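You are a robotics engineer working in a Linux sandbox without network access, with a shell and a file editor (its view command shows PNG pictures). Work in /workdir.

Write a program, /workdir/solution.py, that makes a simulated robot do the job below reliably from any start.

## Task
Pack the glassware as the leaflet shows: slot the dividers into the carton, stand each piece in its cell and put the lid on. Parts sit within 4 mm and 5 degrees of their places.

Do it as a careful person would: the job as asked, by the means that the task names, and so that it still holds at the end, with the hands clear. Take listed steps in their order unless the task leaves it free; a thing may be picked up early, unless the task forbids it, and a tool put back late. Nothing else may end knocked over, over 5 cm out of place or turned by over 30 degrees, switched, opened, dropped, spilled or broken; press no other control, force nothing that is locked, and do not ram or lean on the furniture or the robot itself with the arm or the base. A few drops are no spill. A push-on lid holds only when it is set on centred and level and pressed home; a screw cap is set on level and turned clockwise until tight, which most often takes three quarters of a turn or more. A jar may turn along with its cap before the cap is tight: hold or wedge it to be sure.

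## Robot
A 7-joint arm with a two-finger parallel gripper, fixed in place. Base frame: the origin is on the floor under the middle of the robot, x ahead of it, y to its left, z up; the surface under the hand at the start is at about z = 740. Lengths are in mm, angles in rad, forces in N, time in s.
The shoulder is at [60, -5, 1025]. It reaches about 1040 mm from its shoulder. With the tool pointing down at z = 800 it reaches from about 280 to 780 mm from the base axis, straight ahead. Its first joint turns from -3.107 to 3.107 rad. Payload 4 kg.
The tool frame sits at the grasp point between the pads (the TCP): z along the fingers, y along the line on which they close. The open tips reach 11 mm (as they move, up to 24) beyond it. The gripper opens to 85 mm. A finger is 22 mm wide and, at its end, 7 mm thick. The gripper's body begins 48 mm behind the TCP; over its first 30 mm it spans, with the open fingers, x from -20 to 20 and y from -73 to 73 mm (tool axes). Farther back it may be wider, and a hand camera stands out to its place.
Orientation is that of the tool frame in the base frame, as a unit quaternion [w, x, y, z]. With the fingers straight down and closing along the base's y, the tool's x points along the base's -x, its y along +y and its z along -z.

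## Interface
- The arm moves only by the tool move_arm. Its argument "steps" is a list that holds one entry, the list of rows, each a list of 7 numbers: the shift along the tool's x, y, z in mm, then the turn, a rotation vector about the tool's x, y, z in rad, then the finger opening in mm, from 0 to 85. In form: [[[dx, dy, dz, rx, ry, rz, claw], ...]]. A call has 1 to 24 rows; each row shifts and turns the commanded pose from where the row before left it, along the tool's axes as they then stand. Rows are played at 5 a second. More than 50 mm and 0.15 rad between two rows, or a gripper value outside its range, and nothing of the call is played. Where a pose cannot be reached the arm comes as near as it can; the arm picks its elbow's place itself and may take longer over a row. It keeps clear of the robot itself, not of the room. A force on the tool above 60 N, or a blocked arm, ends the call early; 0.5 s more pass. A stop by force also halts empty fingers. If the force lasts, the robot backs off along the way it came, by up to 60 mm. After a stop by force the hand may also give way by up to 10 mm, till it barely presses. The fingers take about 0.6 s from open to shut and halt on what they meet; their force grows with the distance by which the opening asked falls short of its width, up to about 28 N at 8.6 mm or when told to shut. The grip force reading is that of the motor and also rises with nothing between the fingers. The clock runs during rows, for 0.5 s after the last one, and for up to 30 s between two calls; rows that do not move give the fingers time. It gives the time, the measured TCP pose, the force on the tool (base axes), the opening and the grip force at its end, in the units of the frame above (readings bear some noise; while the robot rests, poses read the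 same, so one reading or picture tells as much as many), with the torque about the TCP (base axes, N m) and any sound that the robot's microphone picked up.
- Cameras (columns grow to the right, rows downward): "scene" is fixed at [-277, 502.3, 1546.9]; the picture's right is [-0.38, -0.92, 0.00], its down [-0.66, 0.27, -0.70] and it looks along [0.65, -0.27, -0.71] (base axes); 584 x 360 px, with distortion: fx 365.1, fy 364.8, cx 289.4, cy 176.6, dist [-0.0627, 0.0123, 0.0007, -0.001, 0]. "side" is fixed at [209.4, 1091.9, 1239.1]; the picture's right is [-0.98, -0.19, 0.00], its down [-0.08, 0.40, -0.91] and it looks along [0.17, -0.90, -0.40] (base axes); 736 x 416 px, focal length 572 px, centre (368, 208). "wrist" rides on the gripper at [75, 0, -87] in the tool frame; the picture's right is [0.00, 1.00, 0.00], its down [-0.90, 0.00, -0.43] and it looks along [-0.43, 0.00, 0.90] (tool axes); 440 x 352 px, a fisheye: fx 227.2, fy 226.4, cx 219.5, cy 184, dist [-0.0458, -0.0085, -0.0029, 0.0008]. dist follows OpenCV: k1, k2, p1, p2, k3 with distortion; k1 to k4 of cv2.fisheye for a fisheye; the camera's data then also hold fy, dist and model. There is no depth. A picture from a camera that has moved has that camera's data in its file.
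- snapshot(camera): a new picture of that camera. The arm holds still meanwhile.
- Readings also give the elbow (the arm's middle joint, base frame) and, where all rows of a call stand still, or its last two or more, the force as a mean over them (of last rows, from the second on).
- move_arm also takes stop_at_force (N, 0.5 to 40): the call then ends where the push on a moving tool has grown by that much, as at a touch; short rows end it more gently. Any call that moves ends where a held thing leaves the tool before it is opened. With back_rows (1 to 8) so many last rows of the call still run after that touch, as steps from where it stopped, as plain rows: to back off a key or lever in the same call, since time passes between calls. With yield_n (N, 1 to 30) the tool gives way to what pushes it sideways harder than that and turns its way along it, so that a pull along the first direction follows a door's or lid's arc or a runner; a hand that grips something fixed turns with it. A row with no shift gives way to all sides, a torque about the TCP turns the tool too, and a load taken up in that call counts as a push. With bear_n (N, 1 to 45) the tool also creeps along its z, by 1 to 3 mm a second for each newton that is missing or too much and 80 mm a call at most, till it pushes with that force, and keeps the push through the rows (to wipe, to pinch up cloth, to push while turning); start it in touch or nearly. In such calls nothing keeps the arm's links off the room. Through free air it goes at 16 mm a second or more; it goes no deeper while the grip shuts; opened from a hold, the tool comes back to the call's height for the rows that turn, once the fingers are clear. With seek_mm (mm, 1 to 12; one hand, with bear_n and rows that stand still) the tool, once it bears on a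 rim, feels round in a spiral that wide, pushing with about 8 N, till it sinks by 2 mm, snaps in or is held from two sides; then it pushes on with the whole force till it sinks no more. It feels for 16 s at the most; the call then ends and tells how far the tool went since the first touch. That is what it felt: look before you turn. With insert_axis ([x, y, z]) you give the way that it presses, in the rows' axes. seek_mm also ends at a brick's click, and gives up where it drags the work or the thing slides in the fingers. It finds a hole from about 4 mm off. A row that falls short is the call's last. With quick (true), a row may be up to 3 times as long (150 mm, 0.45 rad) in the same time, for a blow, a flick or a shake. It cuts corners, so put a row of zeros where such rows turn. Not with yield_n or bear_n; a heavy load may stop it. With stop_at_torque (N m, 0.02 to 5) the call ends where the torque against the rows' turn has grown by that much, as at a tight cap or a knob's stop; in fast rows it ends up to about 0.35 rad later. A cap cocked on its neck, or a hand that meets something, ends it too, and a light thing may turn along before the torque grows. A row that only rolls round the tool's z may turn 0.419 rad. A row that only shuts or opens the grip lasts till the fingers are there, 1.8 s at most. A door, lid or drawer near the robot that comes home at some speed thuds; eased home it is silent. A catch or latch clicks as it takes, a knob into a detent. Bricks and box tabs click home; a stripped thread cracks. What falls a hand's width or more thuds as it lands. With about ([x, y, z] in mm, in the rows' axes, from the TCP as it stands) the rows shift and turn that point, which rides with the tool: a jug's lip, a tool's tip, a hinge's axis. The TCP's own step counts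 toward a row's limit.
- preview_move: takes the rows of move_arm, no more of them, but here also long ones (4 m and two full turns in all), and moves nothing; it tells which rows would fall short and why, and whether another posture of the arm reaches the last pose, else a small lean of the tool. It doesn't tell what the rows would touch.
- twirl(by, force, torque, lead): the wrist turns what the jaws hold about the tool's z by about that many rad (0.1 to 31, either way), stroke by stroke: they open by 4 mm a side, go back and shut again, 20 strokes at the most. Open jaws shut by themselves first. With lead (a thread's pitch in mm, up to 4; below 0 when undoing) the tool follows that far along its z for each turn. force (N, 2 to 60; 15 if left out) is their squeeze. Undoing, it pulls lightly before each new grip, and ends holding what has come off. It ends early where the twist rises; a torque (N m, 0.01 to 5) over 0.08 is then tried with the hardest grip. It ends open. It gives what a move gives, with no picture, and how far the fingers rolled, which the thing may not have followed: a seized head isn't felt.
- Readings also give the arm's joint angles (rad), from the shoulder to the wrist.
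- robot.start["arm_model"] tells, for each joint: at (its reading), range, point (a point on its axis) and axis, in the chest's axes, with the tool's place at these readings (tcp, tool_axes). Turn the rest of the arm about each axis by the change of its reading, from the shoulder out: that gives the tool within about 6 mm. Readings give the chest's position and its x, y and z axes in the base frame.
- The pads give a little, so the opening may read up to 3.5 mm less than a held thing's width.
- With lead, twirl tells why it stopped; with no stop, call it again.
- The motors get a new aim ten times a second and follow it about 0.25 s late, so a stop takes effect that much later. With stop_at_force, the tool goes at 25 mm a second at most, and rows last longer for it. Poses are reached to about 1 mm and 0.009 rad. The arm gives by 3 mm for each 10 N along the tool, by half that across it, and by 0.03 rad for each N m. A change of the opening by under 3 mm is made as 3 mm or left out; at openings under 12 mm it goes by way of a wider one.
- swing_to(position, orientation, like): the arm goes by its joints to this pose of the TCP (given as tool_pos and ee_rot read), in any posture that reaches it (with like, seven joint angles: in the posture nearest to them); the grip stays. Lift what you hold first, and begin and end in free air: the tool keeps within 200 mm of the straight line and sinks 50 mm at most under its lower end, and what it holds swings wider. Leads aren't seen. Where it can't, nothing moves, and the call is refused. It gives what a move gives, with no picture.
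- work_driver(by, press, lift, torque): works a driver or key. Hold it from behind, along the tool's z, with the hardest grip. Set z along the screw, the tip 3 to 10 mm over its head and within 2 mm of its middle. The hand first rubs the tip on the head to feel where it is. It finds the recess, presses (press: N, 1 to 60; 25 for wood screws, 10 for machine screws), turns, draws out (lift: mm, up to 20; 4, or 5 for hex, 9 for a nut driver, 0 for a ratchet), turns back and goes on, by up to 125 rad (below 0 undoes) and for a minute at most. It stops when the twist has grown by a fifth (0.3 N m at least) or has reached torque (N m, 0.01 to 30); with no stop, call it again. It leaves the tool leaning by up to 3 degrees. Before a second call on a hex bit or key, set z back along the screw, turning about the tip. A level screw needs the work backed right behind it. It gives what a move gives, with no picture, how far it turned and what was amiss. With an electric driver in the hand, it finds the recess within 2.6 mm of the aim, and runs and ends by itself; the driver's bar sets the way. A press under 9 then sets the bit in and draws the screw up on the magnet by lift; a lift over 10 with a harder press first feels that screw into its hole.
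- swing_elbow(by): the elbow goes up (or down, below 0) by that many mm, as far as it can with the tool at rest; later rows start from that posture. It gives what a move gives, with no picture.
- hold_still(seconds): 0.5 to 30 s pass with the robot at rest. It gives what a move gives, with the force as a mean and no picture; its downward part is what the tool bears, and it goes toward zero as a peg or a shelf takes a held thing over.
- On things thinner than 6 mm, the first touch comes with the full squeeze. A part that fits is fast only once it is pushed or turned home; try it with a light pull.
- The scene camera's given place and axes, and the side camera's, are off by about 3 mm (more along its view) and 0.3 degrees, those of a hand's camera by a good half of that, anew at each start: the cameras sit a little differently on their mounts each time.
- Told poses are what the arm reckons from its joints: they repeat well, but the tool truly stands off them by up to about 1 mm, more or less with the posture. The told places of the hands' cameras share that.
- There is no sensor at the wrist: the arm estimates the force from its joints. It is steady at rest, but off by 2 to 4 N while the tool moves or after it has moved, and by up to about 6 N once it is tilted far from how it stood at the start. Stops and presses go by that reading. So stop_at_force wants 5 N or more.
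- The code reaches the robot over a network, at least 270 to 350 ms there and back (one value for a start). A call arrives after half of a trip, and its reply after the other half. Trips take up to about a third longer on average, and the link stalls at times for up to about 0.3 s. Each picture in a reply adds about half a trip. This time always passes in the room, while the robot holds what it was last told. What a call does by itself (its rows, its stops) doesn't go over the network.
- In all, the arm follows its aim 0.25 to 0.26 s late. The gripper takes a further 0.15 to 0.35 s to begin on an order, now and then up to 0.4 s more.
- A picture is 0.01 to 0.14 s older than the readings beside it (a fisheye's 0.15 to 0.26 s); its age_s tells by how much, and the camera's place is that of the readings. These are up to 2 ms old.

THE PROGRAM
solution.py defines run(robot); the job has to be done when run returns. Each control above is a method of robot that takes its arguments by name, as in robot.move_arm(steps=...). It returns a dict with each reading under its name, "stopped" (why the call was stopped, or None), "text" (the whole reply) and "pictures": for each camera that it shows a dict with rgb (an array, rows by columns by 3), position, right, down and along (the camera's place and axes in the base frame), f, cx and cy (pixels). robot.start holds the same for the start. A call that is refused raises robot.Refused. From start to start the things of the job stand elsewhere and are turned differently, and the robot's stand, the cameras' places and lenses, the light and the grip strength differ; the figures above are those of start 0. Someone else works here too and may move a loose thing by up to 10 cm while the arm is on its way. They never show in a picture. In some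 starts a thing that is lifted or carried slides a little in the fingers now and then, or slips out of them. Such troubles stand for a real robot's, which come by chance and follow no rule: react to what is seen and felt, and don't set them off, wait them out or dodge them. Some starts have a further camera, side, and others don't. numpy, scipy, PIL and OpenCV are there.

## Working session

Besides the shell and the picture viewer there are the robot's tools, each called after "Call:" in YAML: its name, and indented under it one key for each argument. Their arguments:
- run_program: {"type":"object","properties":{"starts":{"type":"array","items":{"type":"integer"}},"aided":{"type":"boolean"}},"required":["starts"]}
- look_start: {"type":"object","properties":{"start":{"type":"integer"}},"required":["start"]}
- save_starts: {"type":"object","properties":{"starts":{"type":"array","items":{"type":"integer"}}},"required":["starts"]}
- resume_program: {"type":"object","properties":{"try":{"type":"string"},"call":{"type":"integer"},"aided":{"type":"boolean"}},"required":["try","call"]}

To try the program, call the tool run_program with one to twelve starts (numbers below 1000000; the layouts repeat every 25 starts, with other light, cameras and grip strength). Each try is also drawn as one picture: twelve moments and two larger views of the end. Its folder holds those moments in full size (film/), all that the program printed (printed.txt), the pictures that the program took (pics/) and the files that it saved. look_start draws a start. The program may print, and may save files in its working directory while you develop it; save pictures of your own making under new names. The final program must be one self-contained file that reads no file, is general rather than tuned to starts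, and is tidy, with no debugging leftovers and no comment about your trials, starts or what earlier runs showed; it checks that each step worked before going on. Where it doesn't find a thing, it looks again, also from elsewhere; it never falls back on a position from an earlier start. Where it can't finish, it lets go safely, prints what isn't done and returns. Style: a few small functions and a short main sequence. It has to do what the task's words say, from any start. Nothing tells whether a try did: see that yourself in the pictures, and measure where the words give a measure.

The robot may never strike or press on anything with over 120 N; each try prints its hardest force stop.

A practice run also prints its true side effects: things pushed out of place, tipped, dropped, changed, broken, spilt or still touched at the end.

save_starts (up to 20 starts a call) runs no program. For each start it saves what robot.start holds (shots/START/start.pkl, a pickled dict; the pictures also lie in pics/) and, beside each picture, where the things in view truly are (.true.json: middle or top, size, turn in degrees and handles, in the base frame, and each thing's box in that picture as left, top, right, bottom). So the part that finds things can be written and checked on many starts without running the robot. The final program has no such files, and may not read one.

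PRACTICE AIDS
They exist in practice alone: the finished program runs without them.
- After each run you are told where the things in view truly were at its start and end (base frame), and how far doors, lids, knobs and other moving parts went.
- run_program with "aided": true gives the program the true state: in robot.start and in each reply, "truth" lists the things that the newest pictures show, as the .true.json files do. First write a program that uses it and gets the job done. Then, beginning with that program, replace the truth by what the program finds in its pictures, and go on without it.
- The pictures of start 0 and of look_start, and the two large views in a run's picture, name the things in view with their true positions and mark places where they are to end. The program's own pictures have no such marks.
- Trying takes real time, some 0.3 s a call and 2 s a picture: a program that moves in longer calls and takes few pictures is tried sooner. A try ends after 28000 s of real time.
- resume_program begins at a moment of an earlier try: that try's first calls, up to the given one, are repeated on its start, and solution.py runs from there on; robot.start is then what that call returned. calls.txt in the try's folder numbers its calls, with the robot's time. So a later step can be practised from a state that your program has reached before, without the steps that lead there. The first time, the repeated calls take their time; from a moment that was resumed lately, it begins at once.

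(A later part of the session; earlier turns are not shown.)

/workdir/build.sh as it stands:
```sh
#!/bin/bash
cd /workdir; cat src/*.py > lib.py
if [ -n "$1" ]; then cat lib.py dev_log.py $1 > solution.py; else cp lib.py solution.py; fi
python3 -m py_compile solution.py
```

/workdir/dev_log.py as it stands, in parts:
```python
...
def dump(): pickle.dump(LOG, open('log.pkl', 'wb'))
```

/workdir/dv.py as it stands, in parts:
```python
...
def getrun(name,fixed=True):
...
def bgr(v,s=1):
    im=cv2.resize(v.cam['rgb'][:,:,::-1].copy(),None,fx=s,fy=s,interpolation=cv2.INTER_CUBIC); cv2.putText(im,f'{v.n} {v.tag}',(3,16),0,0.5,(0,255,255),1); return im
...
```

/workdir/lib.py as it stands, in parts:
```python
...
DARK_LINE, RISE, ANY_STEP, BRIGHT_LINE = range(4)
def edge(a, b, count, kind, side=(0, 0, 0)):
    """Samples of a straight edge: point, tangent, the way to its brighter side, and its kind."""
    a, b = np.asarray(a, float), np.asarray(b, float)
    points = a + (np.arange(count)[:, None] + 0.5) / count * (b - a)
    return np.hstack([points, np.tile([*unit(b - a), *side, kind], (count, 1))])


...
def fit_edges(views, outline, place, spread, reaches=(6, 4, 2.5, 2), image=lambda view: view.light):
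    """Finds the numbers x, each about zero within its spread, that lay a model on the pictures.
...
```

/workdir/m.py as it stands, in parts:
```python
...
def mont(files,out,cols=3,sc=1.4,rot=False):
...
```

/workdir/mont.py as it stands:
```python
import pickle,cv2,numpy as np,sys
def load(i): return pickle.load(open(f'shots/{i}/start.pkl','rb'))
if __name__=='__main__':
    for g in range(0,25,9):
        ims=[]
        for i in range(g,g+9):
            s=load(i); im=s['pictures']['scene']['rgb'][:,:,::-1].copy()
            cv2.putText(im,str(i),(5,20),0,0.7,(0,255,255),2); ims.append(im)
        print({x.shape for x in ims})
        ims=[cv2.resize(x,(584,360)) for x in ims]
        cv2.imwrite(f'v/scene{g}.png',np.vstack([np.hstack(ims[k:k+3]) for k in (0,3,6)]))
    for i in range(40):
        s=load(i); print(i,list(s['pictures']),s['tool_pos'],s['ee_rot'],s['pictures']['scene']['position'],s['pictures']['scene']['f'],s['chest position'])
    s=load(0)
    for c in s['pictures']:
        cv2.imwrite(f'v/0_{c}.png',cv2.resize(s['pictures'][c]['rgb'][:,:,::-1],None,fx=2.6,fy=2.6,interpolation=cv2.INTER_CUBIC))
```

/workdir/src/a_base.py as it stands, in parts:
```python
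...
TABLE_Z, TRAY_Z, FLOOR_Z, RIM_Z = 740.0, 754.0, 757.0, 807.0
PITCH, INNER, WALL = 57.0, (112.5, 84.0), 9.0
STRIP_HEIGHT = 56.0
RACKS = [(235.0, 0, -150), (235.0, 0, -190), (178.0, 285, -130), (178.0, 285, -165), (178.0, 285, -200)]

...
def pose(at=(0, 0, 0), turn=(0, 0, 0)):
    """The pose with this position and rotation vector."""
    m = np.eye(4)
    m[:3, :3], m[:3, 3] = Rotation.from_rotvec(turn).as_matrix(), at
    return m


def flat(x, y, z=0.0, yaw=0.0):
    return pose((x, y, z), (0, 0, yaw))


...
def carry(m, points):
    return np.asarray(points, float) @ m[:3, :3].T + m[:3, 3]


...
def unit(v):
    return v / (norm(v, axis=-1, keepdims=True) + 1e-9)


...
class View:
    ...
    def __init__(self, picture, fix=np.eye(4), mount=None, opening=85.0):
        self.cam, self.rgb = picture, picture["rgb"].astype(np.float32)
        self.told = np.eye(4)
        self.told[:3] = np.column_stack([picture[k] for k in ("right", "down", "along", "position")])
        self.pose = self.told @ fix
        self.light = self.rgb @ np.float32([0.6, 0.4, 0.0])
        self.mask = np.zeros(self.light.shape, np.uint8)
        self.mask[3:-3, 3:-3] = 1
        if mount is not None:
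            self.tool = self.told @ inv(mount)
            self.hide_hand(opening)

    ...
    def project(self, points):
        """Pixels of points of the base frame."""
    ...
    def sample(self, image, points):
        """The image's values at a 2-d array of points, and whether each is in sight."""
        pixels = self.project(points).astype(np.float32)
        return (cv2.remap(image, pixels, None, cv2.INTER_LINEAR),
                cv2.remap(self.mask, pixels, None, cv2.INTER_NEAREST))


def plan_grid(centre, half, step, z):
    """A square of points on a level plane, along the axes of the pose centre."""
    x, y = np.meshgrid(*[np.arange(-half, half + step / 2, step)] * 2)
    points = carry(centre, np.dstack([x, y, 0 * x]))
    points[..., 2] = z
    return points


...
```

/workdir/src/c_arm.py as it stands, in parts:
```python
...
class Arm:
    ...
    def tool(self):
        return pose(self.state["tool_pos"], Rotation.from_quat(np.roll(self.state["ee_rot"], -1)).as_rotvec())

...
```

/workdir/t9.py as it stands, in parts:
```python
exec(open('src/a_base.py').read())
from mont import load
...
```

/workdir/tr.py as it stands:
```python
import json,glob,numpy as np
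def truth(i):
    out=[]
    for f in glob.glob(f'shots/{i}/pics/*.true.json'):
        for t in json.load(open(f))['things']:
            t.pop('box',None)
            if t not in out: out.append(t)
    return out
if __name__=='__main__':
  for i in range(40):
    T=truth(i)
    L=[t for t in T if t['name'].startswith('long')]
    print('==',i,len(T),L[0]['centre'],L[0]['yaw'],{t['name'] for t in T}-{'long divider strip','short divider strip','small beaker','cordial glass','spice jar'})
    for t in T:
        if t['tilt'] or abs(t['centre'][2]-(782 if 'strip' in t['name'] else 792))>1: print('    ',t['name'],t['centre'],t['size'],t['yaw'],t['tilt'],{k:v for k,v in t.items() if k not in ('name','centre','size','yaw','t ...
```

View /workdir/v/a.png

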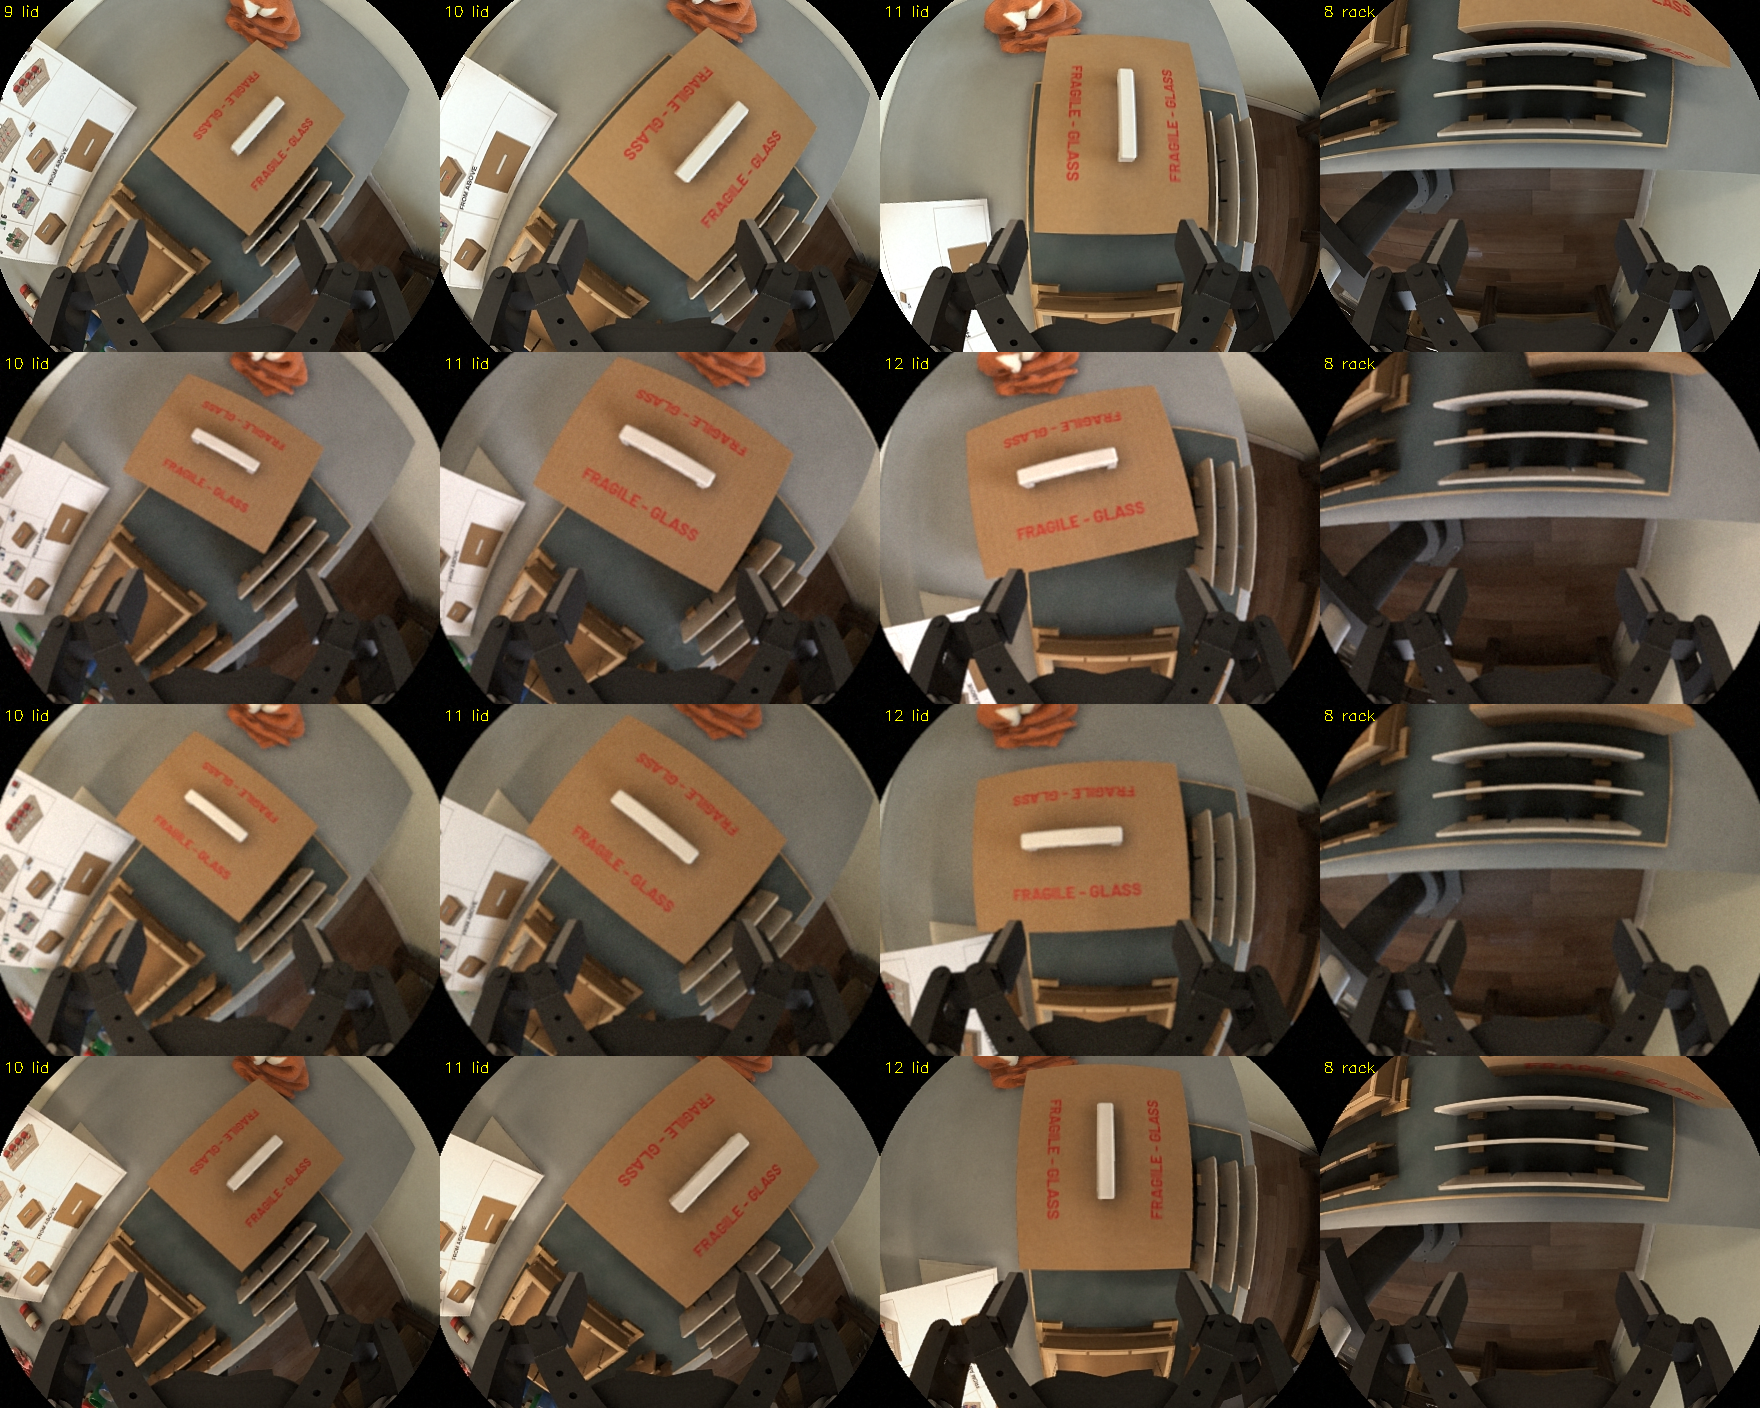

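View /workdir/v/b.png

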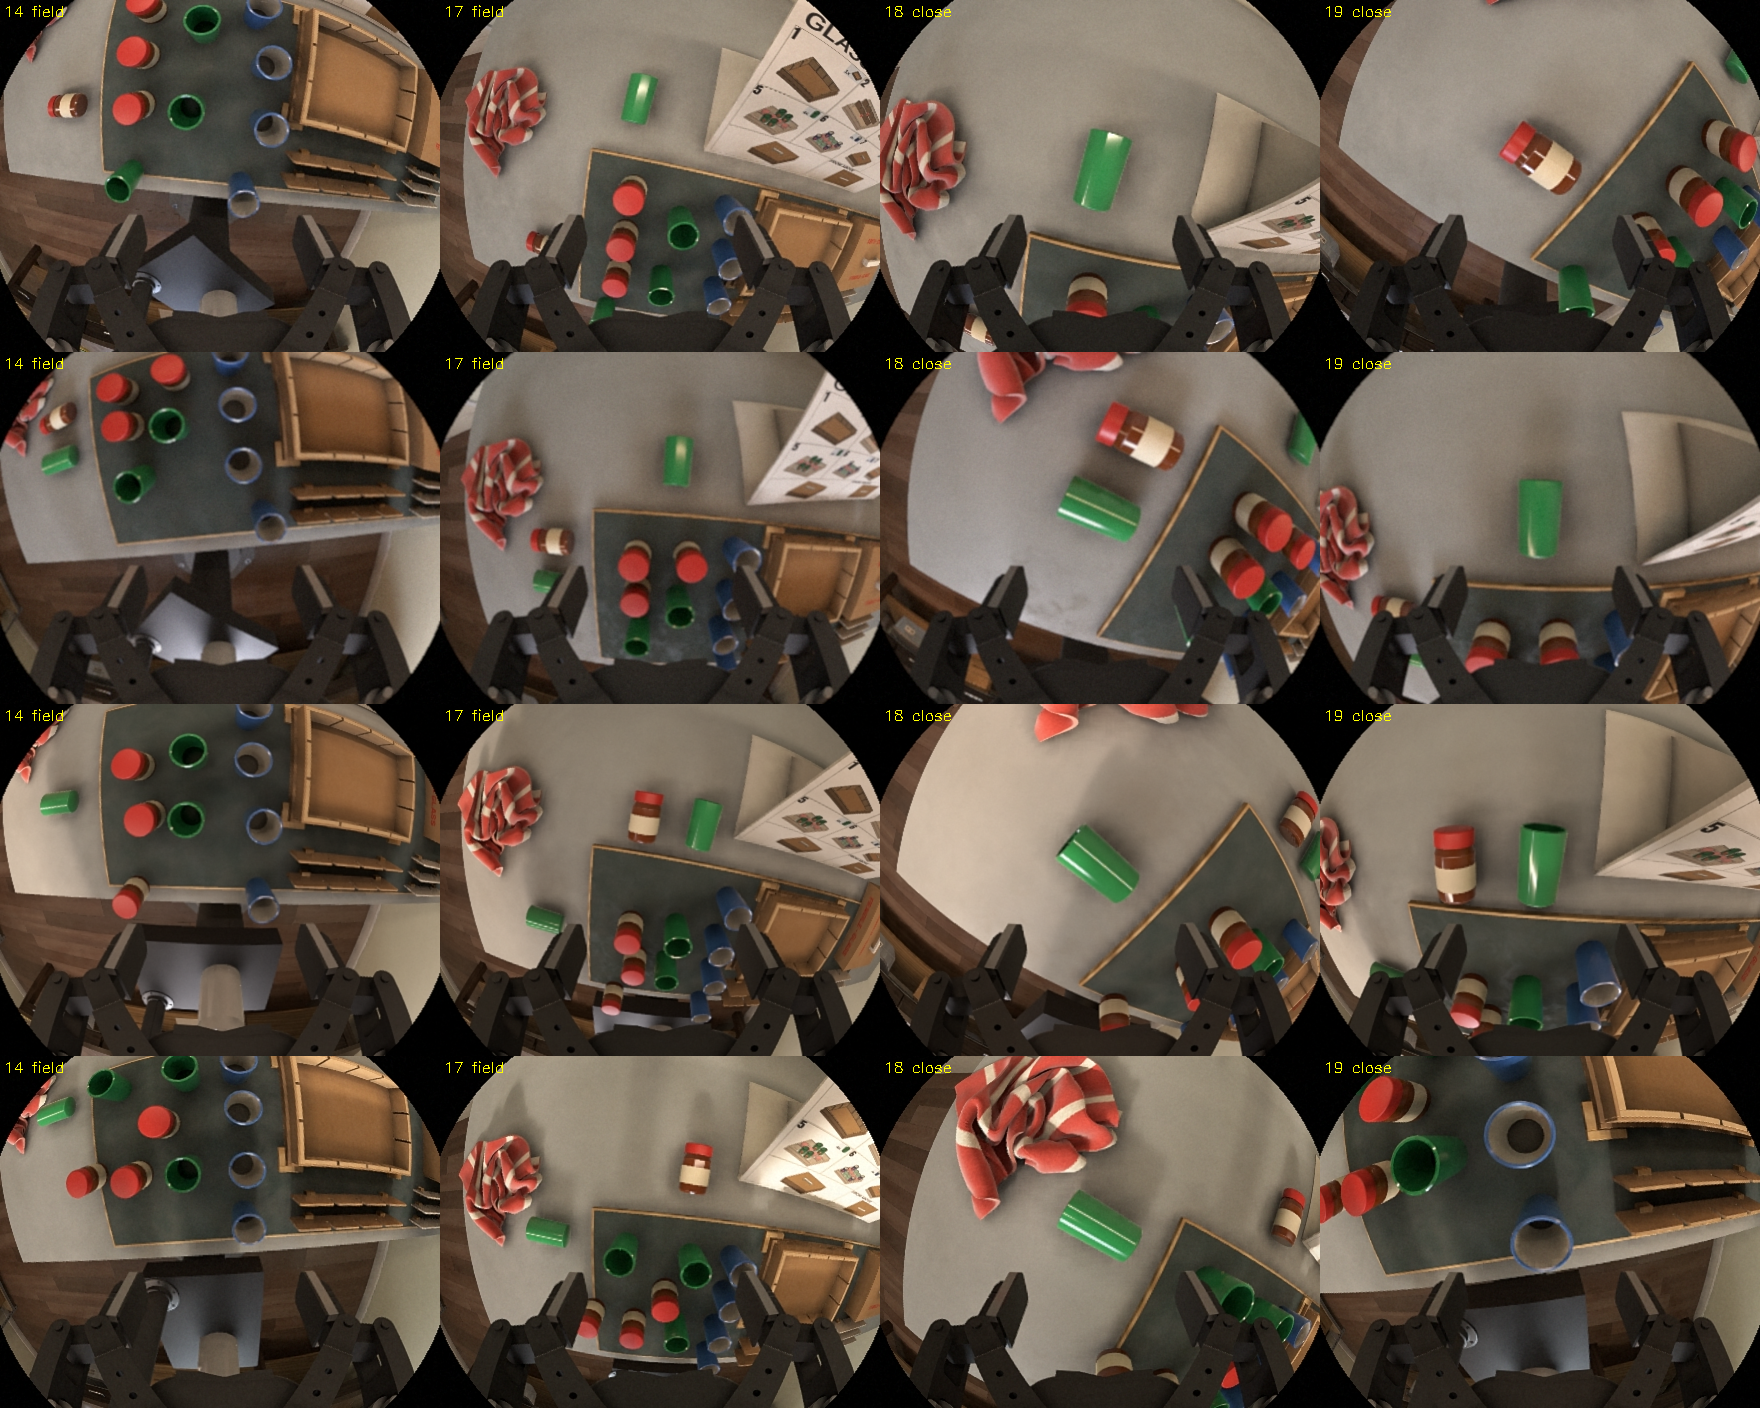

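```bash
cd /workdir && cat > t13.py <<'E'
exec(open('/workdir/dv.py').read().split("if __name__")[0])
def hues(v):
    r,g,b=np.moveaxis(np.log(cv2.GaussianBlur(v.rgb,(0,0),0.6)+12),2,0)
    return np.dstack([r-np.maximum(g,b), g-np.maximum(r,b), b-r])
ims=[]
for r in ('009_start13','010_start22','010_start17','010_start20'):
    L,V=getrun(r)
    for v in ([v for v in V if v.tag=='field'][2],[v for v in V if v.tag=='close'][-3]):
        ims+=[bgr(v),np.clip(hues(v)[:,:,::-1]*230,0,255).astype(np.uint8)]
m.mont(ims,'v/a.png',4,1)
for r in sorted(glob.glob('runs/009*')+glob.glob('runs/010*')):
    L,V=getrun(r[5:]); out={}
    for v in V:
        if v.tag!='close': continue
        H=hues(v)
        def add(k,P):
            a,s=v.sample(H,np.array(P,float).reshape(1,-1,3)); out.setdefault(k,[]).extend(a[s>0])
        for t in L['truth']:
            c=np.array(t['centre'],float)
            if 'strip' in t['name'] or norm(c[:2]-v.pose[:2,3])>150: continue
            a=np.linspace(0,6.28,12); ring=np.c_[np.cos(a),np.sin(a),0*a]
            if c[2]>780: add(t['name'][:5],c+[0,0,38]+ring*(21.5 if 'beak' in t['name'] else 15))
        add('mat',carry(L['kit'],[(-150,-200,754),(-150,-120,754),(-300,-220,754)])); add('cart',carry(L['kit'],[(-117,0,807),(-117,-60,807)]))
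    print(r[5:],{k:np.median(x,0).round(2).tolist() for k,x in out.items() if len(x)})
E
python3 t13.py | sed 's/\([0-9]\.[0-9][0-9]\)[0-9]*/\1/g'
```

```text
009_start1 {}
009_start13 {'mat': [-0.46, -0.17, 0.40], 'cart': [0.18, -0.18, -0.47], 'small': [-0.37, -0.20, 0.37], 'cordi': [-0.98, 0.63, 0.31], 'spice': [0.94, -0.94, -1.12]}
009_start24 {'small': [-0.31, -0.20, 0.31], 'cordi': [-0.95, 0.62, 0.28], 'mat': [-0.03, -0.09, -0.01], 'cart': [0.25, -0.25, -0.57], 'spice': [1.04, -1.04, -1.19]}
010_start12 {'mat': [0.12, -0.14, -0.31], 'cart': [0.23, -0.23, -0.60], 'small': [-0.28, -0.15, 0.28], 'cordi': [-0.91, 0.63, 0.25], 'spice': [1.0, -1.0, -1.16]}
010_start17 {'mat': [-0.05, -0.11, 0.03], 'cart': [0.23, -0.23, -0.51], 'small': [-0.28, -0.20, 0.28], 'cordi': [-0.89, 0.63, 0.23], 'spice': [1.04, -1.04, -1.13]}
010_start18 {'mat': [0.10, -0.12, -0.25], 'cart': [0.28, -0.28, -0.64], 'small': [-0.12, -0.14, 0.12], 'cordi': [-0.94, 0.63, 0.25], 'spice': [0.99, -0.99, -1.13]}
010_start20 {'mat': [0.05, -0.09, -0.14], 'cart': [0.21, -0.21, -0.52], 'small': [-0.18, -0.11, 0.18], 'cordi': [-0.93, 0.63, 0.28], 'spice': [0.97, -0.97, -1.12]}
010_start22 {'mat': [0.01, -0.07, -0.12], 'cart': [0.27, -0.27, -0.61], 'small': [-0.07, -0.10, 0.05], 'cordi': [-0.98, 0.62, 0.33], 'spice': [0.97, -0.97, -1.07]}
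010_start23 {'mat': [-0.36, -0.25, 0.36], 'cart': [0.25, -0.25, -0.55], 'small': [-0.28, -0.20, 0.28], 'cordi': [-0.92, 0.58, 0.23], 'spice': [0.97, -0.97, -1.16]}
```

View /workdir/v/a.png

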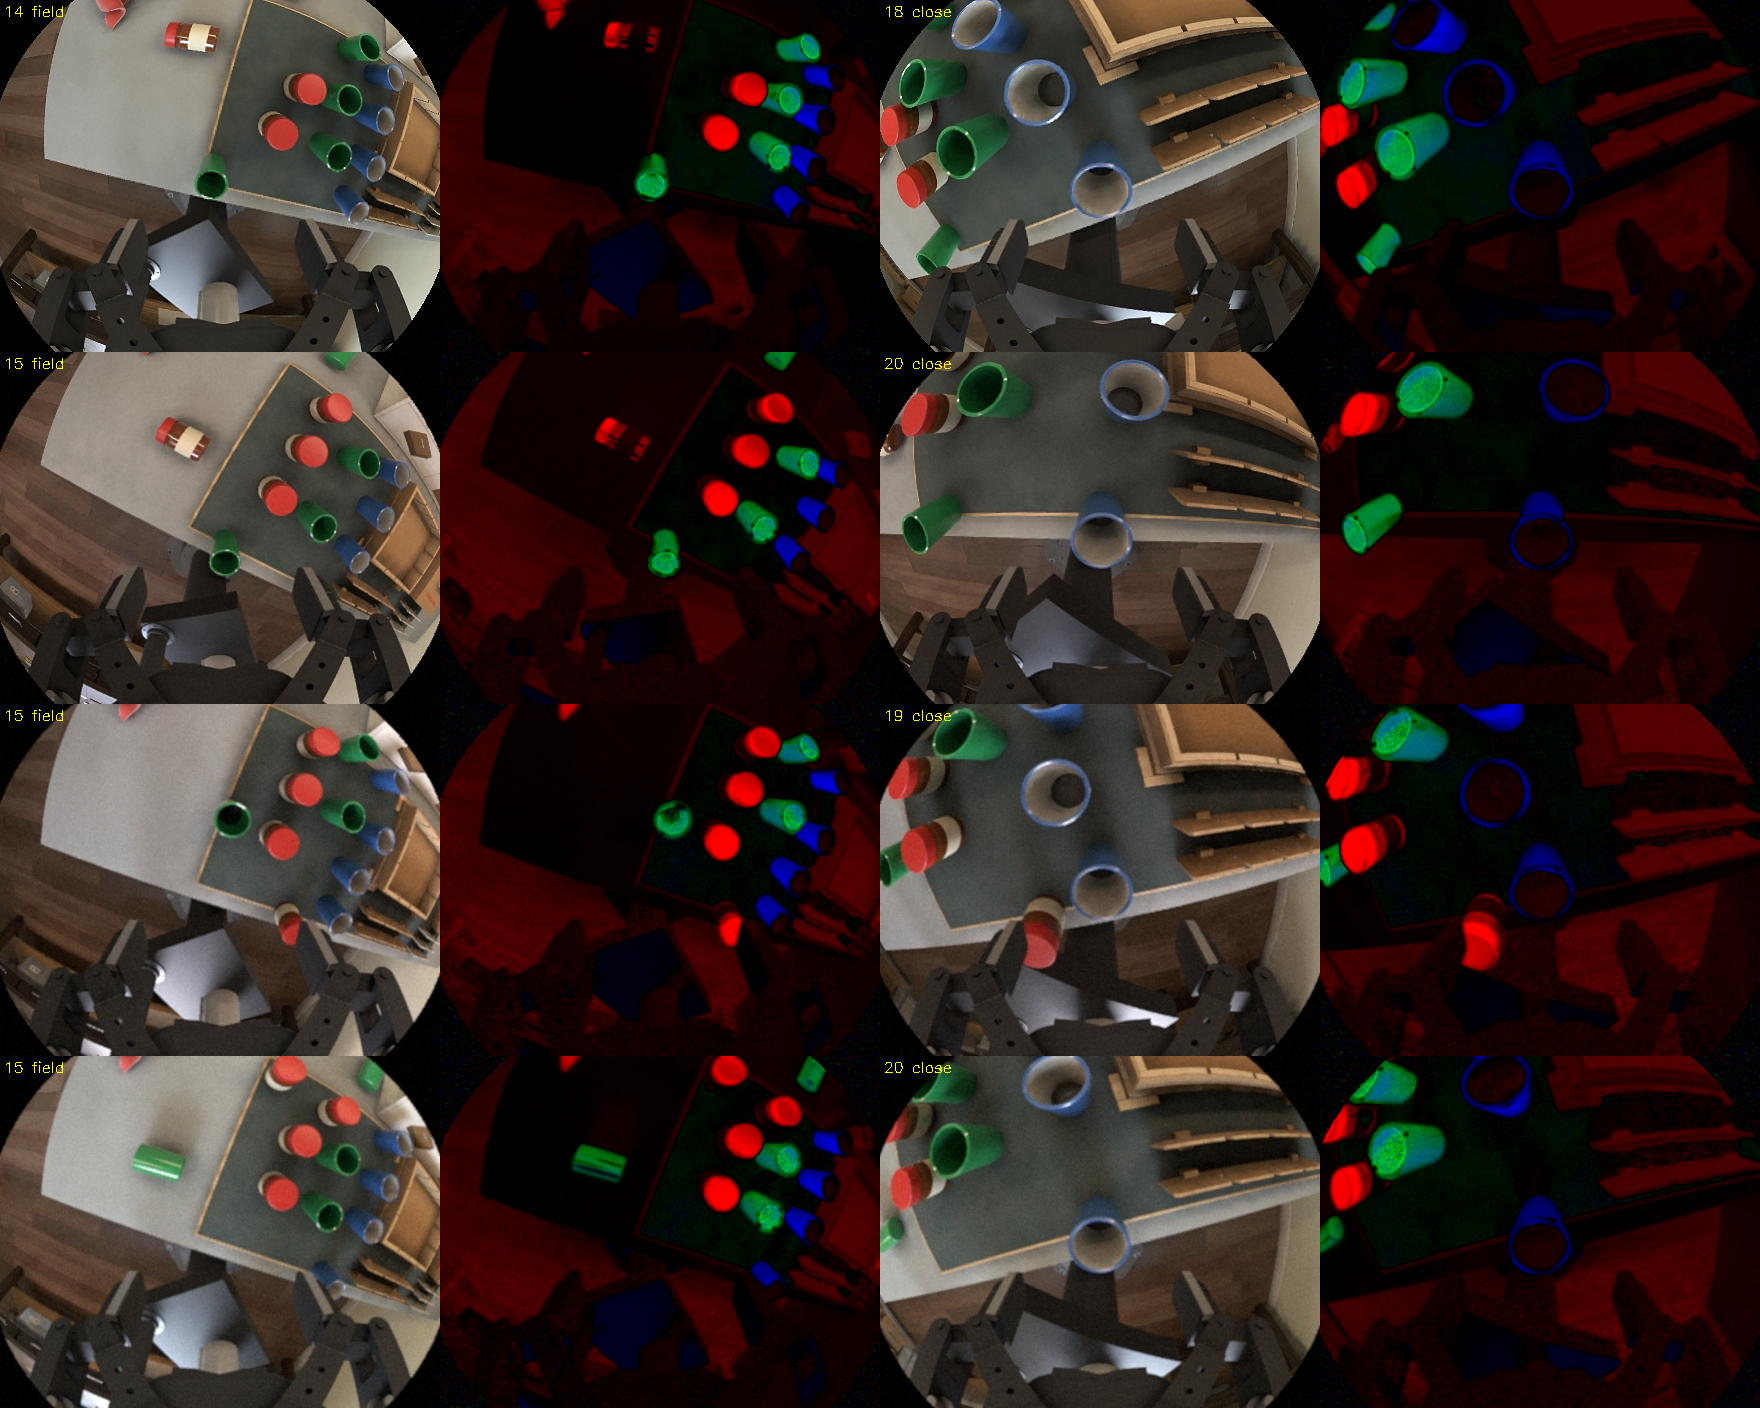

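```bash
cd /workdir && cat > t14.py <<'E'
exec(open('/workdir/dv.py').read().split("if __name__")[0])
ims=[]
def crop(v,c,s=5,h=55):
    p=v.project(np.array(c,float)); return cv2.resize(cv2.getRectSubPix(v.cam['rgb'][:,:,::-1].copy(),(2*h,2*h),tuple(map(float,p))),None,fx=s,fy=s,interpolation=cv2.INTER_CUBIC)
for r,n in (('010_start22',18),('010_start22',19),('010_start23',19),('010_start23',20),('010_start18',19),('009_start13',16)):
    L,V=getrun(r); v=V[n]
    t=min([t for t in L['truth'] if t['centre'][2]<780],key=lambda t:norm(np.array(t['centre'][:2])-(v.tool@[0,0,90,1])[:2]))
    print(t); c=flat(*t['centre'],np.radians(t['yaw']))
    G=plan_grid(c,55,.2,762); im,_=v.sample(v.rgb,G); im=im[::-1,:,::-1].astype(np.uint8).copy()
    for k in range(-50,51,10):
        for j in range(-50,51,10): cv2.circle(im,(275+5*k,275-5*j),1,(255,255,0),-1)
    ims.append(im)
m.mont(ims,'v/a.png',3,1)
E
python3 t14.py
```

```text
{'name': 'cordial glass', 'centre': [475.0, 695.0, 761.0], 'size': [46.0, 46.0, 76.0], 'yaw': 126.0, 'tilt': 89, 'foot_top_z': [734.0, 789.0]}
{'name': 'spice jar', 'centre': [165.0, 579.0, 762.0], 'size': [44.0, 44.0, 76.0], 'yaw': -137.0, 'tilt': 90, 'foot_top_z': [732.0, 791.0]}
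{'name': 'cordial glass', 'centre': [591.0, 568.0, 762.0], 'size': [46.0, 46.0, 76.0], 'yaw': 135.0, 'tilt': 89, 'foot_top_z': [729.0, 794.0]}
{'name': 'spice jar', 'centre': [340.0, 615.0, 762.0], 'size': [44.0, 44.0, 76.0], 'yaw': 46.0, 'tilt': 90, 'foot_top_z': [731.0, 793.0]}
{'name': 'cordial glass', 'centre': [700.0, 51.0, 762.0], 'size': [46.0, 46.0, 76.0], 'yaw': 88.0, 'tilt': 89, 'foot_top_z': [729.0, 794.0]}
{'name': 'spice jar', 'centre': [314.0, 508.0, 762.0], 'size': [44.0, 44.0, 76.0], 'yaw': -133.0, 'tilt': 90, 'foot_top_z': [738.0, 786.0]}
```

View /workdir/v/a.png

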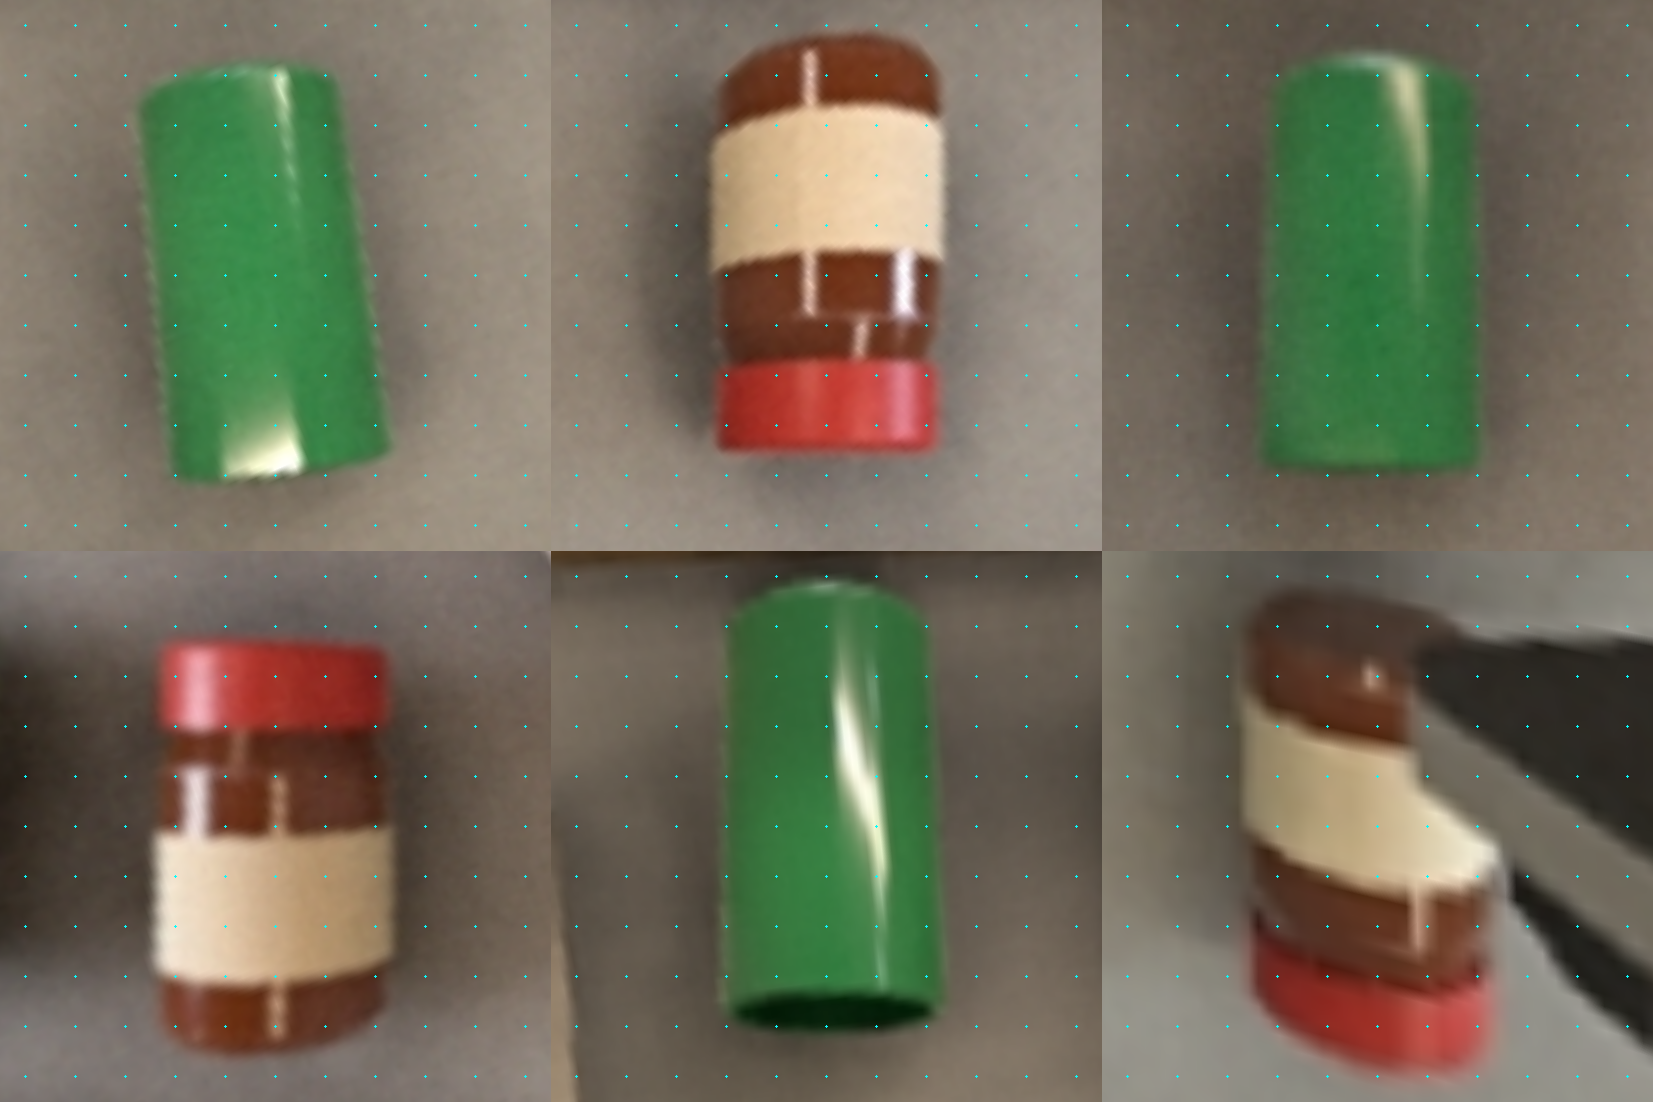

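```bash
cd /workdir && python3 - <<'E'
s=open('src/a_base.py').read()
s=s.replace('''        self.mask = np.zeros(self.light.shape, np.uint8)
''','''        r, g, b = np.moveaxis(100 * np.log(cv2.GaussianBlur(self.rgb, (0, 0), 0.6) + 12), 2, 0)
        self.tint = {"jar": np.clip(r - np.maximum(g, b), 30, 90) - 30,
                     "glass": np.clip(1.5 * (g - np.maximum(r, b)), 15, 75) - 15,
                     "beaker": np.clip(1.2 * (b - r - 2 * np.maximum(g - b, 0)), -5, 55) + 5}
        self.mask = np.zeros(self.light.shape, np.uint8)
''')
s=s.replace('''STRIP_HEIGHT = 56.0
''','''TRAY = ((-450.0, -240.0), (400.0, 120.0))
STRIP_HEIGHT, PIECE_HEIGHT = 56.0, 76.0
RADII = {"jar": (22.0, 22.0), "glass": (20.0, 22.5), "beaker": (19.0, 23.0)}
''')
open('src/a_base.py','w').write(s)
E
cat > src/f_see_pieces.py <<'E'


# ---------------------------------------------------------------- seeing the pieces

@dataclass
class Piece:
    """A piece as seen: its pose has the origin in its middle and z toward its top."""
    kind: str
    pose: np.ndarray
    share: float

    @property
    def at(self):
        return self.pose[:3, 3]

    @property
    def standing(self):
        return self.pose[2, 2] > 0.7


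def piece_outline(camera, radii):
    """The silhouette of a tapered cylinder."""
    half, parts = PIECE_HEIGHT / 2, []
    reach = np.mean(radii) + (radii[1] - radii[0]) * camera[2] / PIECE_HEIGHT
    angles = np.linspace(0, 2 * np.pi, 36, endpoint=False)
    out = np.column_stack([np.cos(angles), np.sin(angles), 0 * angles])
    for end, radius in zip((-1, 1), radii):
        rim = out[(out @ camera > reach) != (end * camera[2] > half)]
        points = rim * radius + (0, 0, end * half)
        parts.append(np.column_stack([points, np.cross((0, 0, 1), rim), -unit(points), np.full(len(rim), RISE)]))
    if norm(camera[:2]) > reach + 8:
        for side in (1, -1):
            angle = np.arctan2(camera[1], camera[0]) + side * np.arccos(np.clip(reach / norm(camera[:2]), -1, 1))
            way = np.array([np.cos(angle), np.sin(angle), 0])
            count = int(2 + 16 * norm(unit(camera)[:2]))
            parts.append(edge(way * radii[0] - (0, 0, half), way * radii[1] + (0, 0, half), count, RISE, -way))
    return np.vstack(parts)


def fit_piece(views, kind, guess, spread, reaches=(6, 4, 2.5, 2)):
    """Refines a piece's pose; spread gives its freedom along and about its own axes."""
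    x, share = fit_edges(views, lambda camera: piece_outline(camera, RADII[kind]),
                         lambda x, view: guess @ pose(x[:3], x[3:]), spread, reaches, lambda view: view.tint[kind])
    return Piece(kind, guess @ pose(x[:3], x[3:]), share)


def ground_height(kit, point):
    place = carry(inv(kit), point)[:2]
    if np.all(abs(place) < INNER):
        return FLOOR_Z
    return TRAY_Z if np.all((place > TRAY[0]) & (place < TRAY[1])) else TABLE_Z


def figure_peaks(view, kind, grid, figures, least):
    """Where each figure of weights fits the tint of a kind well: score, place and which figure."""
    tint, seen = view.sample(view.tint[kind], grid)
    scores = np.array([cv2.filter2D(tint, -1, figure) for figure in figures])
    best = scores.max(0) * cv2.erode(seen, np.ones((15, 15)))
    peaks = np.argwhere((best > least) & (best == cv2.dilate(best, np.ones((13, 13)))))
    return sorted(((best[r, c], grid[r, c], scores[:, r, c].argmax()) for r, c in peaks), key=lambda p: -p[0])[:8]


def balanced(inside, outside):
    return np.float32(inside / inside.sum() - outside / outside.sum())


def spot_pieces(view, kit, centre, half, kinds=RADII):
    """Pieces that stand or lie within half of a point, as one view shows them."""
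    x, y = np.meshgrid(*[np.arange(-50, 51, 2.0)] * 2)
    ring = balanced(abs(np.hypot(x, y) - 21) < 2, abs(np.hypot(x, y) - 27) < 2)
    yaws = np.radians(np.arange(0, 360, 15))
    along = [x * np.cos(a) + y * np.sin(a) for a in yaws]
    beyond = [np.maximum(abs(s) - 38, abs(y * np.cos(a) - x * np.sin(a)) - 22) for a, s in zip(yaws, along)]
    found = []
    for kind in kinds:
        for _, point, _ in figure_peaks(view, kind, plan_grid(flat(*centre), half, 2, TRAY_Z + PIECE_HEIGHT), [ring], 12):
            guess = flat(*point[:2], ground_height(kit, point) + PIECE_HEIGHT / 2)
            found.append(fit_piece([view], kind, guess, (5, 5, 0.3, 0.003, 0.003, 0.003)))
        bars = [balanced((d < -2) * (1 if kind != "jar" else (s > 22) + 0.3 * (s > 2) + 0.3 * (s < -27)), abs(d - 7) < 4)
                for s, d in zip(along, beyond)]
        for _, point, k in figure_peaks(view, kind, plan_grid(flat(*centre), half, 2, TABLE_Z + 25), bars, 25):
            guess = flat(*point[:2], ground_height(kit, point) + 22, yaws[k]) @ pose(turn=(0, np.pi / 2, 0))
            found.append(fit_piece([view], kind, guess, (0.5, 5, 5, 0.2, 0.003, 0.003)))
    return found
E
./build.sh x_survey.py
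cat > t15.py <<'E'
exec(open('/workdir/dv.py').read().split("if __name__")[0])
D=[]
t0=time.time();n=0
for r in sorted(glob.glob('runs/009*')+glob.glob('runs/010*')):
    L,V=getrun(r[5:]); T=[t for t in L['truth'] if 'strip' not in t['name']]
    for v in V:
        if v.tag not in('field','close'): continue
        c=(v.tool@[0,0,190 if v.tag=='field' else 90,1])[:2]; n+=1
        P=spot_pieces(v,L['kit'],c,260)
        for p in P:
            TT=[t for t in T if p.kind in t['name']]; t=min(TT,key=lambda t:norm(t['centre']-p.at)); d=p.at-t['centre']
            ang=np.degrees(np.arccos(unit(v.pose[:3,3]-p.at)[2]))
            D.append((r[5:],v.n,p.kind,p.standing,p.share,norm(d[:2]),t['centre'][2]>780,ang,carry(inv(L['kit']),p.at)))
print((time.time()-t0)/n)
pickle.dump(D,open('v/D.pkl','wb'))
for k in RADII:
  for st in (True,False):
    G=[d for d in D if d[2]==k and d[3]==st and d[5]<8 and d[6]==st and d[7]<40]; B=[d for d in D if d[2]==k and d[3]==st and not(d[5]<8 and d[6]==st) and d[7]<40]
    if G: print(k,st,len(G),'share',np.percentile([d[4] for d in G],[0,5,25,50]),'err',np.percentile([d[5] for d in G],[50,90,100]))
    B.sort(key=lambda d:-d[4])
    if k=='jar': B=[b for b in B if b[5]<40 or b[8][0]<-560]
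    print('   bad',len(B),[(b[0][4:],b[1],round(b[4],2),round(b[5]),round(b[7])) for b in B[:6]])
E
python3 t15.py | sed 's/np.float64//g'
```

```text
0.9186056031809224
jar True 112 share [0.25  0.292 0.369 0.445] err [2.719 5.036 5.894]
   bad 70 [('start13', 16, (0.43), 232, 40), ('start17', 17, (0.42), 343, 40), ('start20', 17, (0.4), 239, 39), ('start13', 15, (0.38), 196, 24), ('start22', 14, (0.37), 15, 39), ('start17', 16, (0.37), 302, 24)]
jar False 11 share [0.231 0.257 0.291 0.328] err [3.5   5.145 7.497]
   bad 230 [('start22', 16, (0.64), 316, 30), ('start13', 12, (0.6), 39, 36), ('start12', 16, (0.57), 36, 33), ('start12', 19, (0.52), 19, 40), ('start17', 19, (0.52), 18, 40), ('start18', 13, (0.46), 16, 38)]
glass True 124 share [0.442 0.521 0.678 0.767] err [2.089 3.431 4.961]
   bad 157 [('start23', 15, (0.39), 20, 9), ('start12', 16, (0.38), 5, 14), ('start17', 16, (0.37), 4, 15), ('start12', 16, (0.36), 15, 11), ('start18', 15, (0.36), 10, 11), ('start23', 17, (0.33), 9, 8)]
glass False 32 share [0.478 0.505 0.594 0.687] err [1.832 3.323 7.015]
   bad 156 [('start23', 13, (0.72), 17, 40), ('start24', 18, (0.7), 29, 37), ('start17', 16, (0.69), 22, 36), ('start12', 20, (0.68), 19, 36), ('start13', 13, (0.63), 16, 39), ('start20', 16, (0.61), 36, 36)]
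beaker True 59 share [0.361 0.441 0.601 0.744] err [1.857 3.266 4.583]
   bad 113 [('start24', 13, (0.38), 33, 39), ('start12', 13, (0.37), 33, 39), ('start12', 14, (0.32), 15, 18), ('start17', 13, (0.32), 35, 39), ('start17', 15, (0.29), 42, 38), ('start22', 16, (0.27), 42, 33)]
   bad 66 [('start22', 17, (0.75), 21, 37), ('start24', 17, (0.65), 17, 36), ('start17', 17, (0.64), 22, 39), ('start17', 15, (0.59), 18, 39), ('start20', 17, (0.56), 21, 38), ('start23', 21, (0.56), 19, 32)]
```

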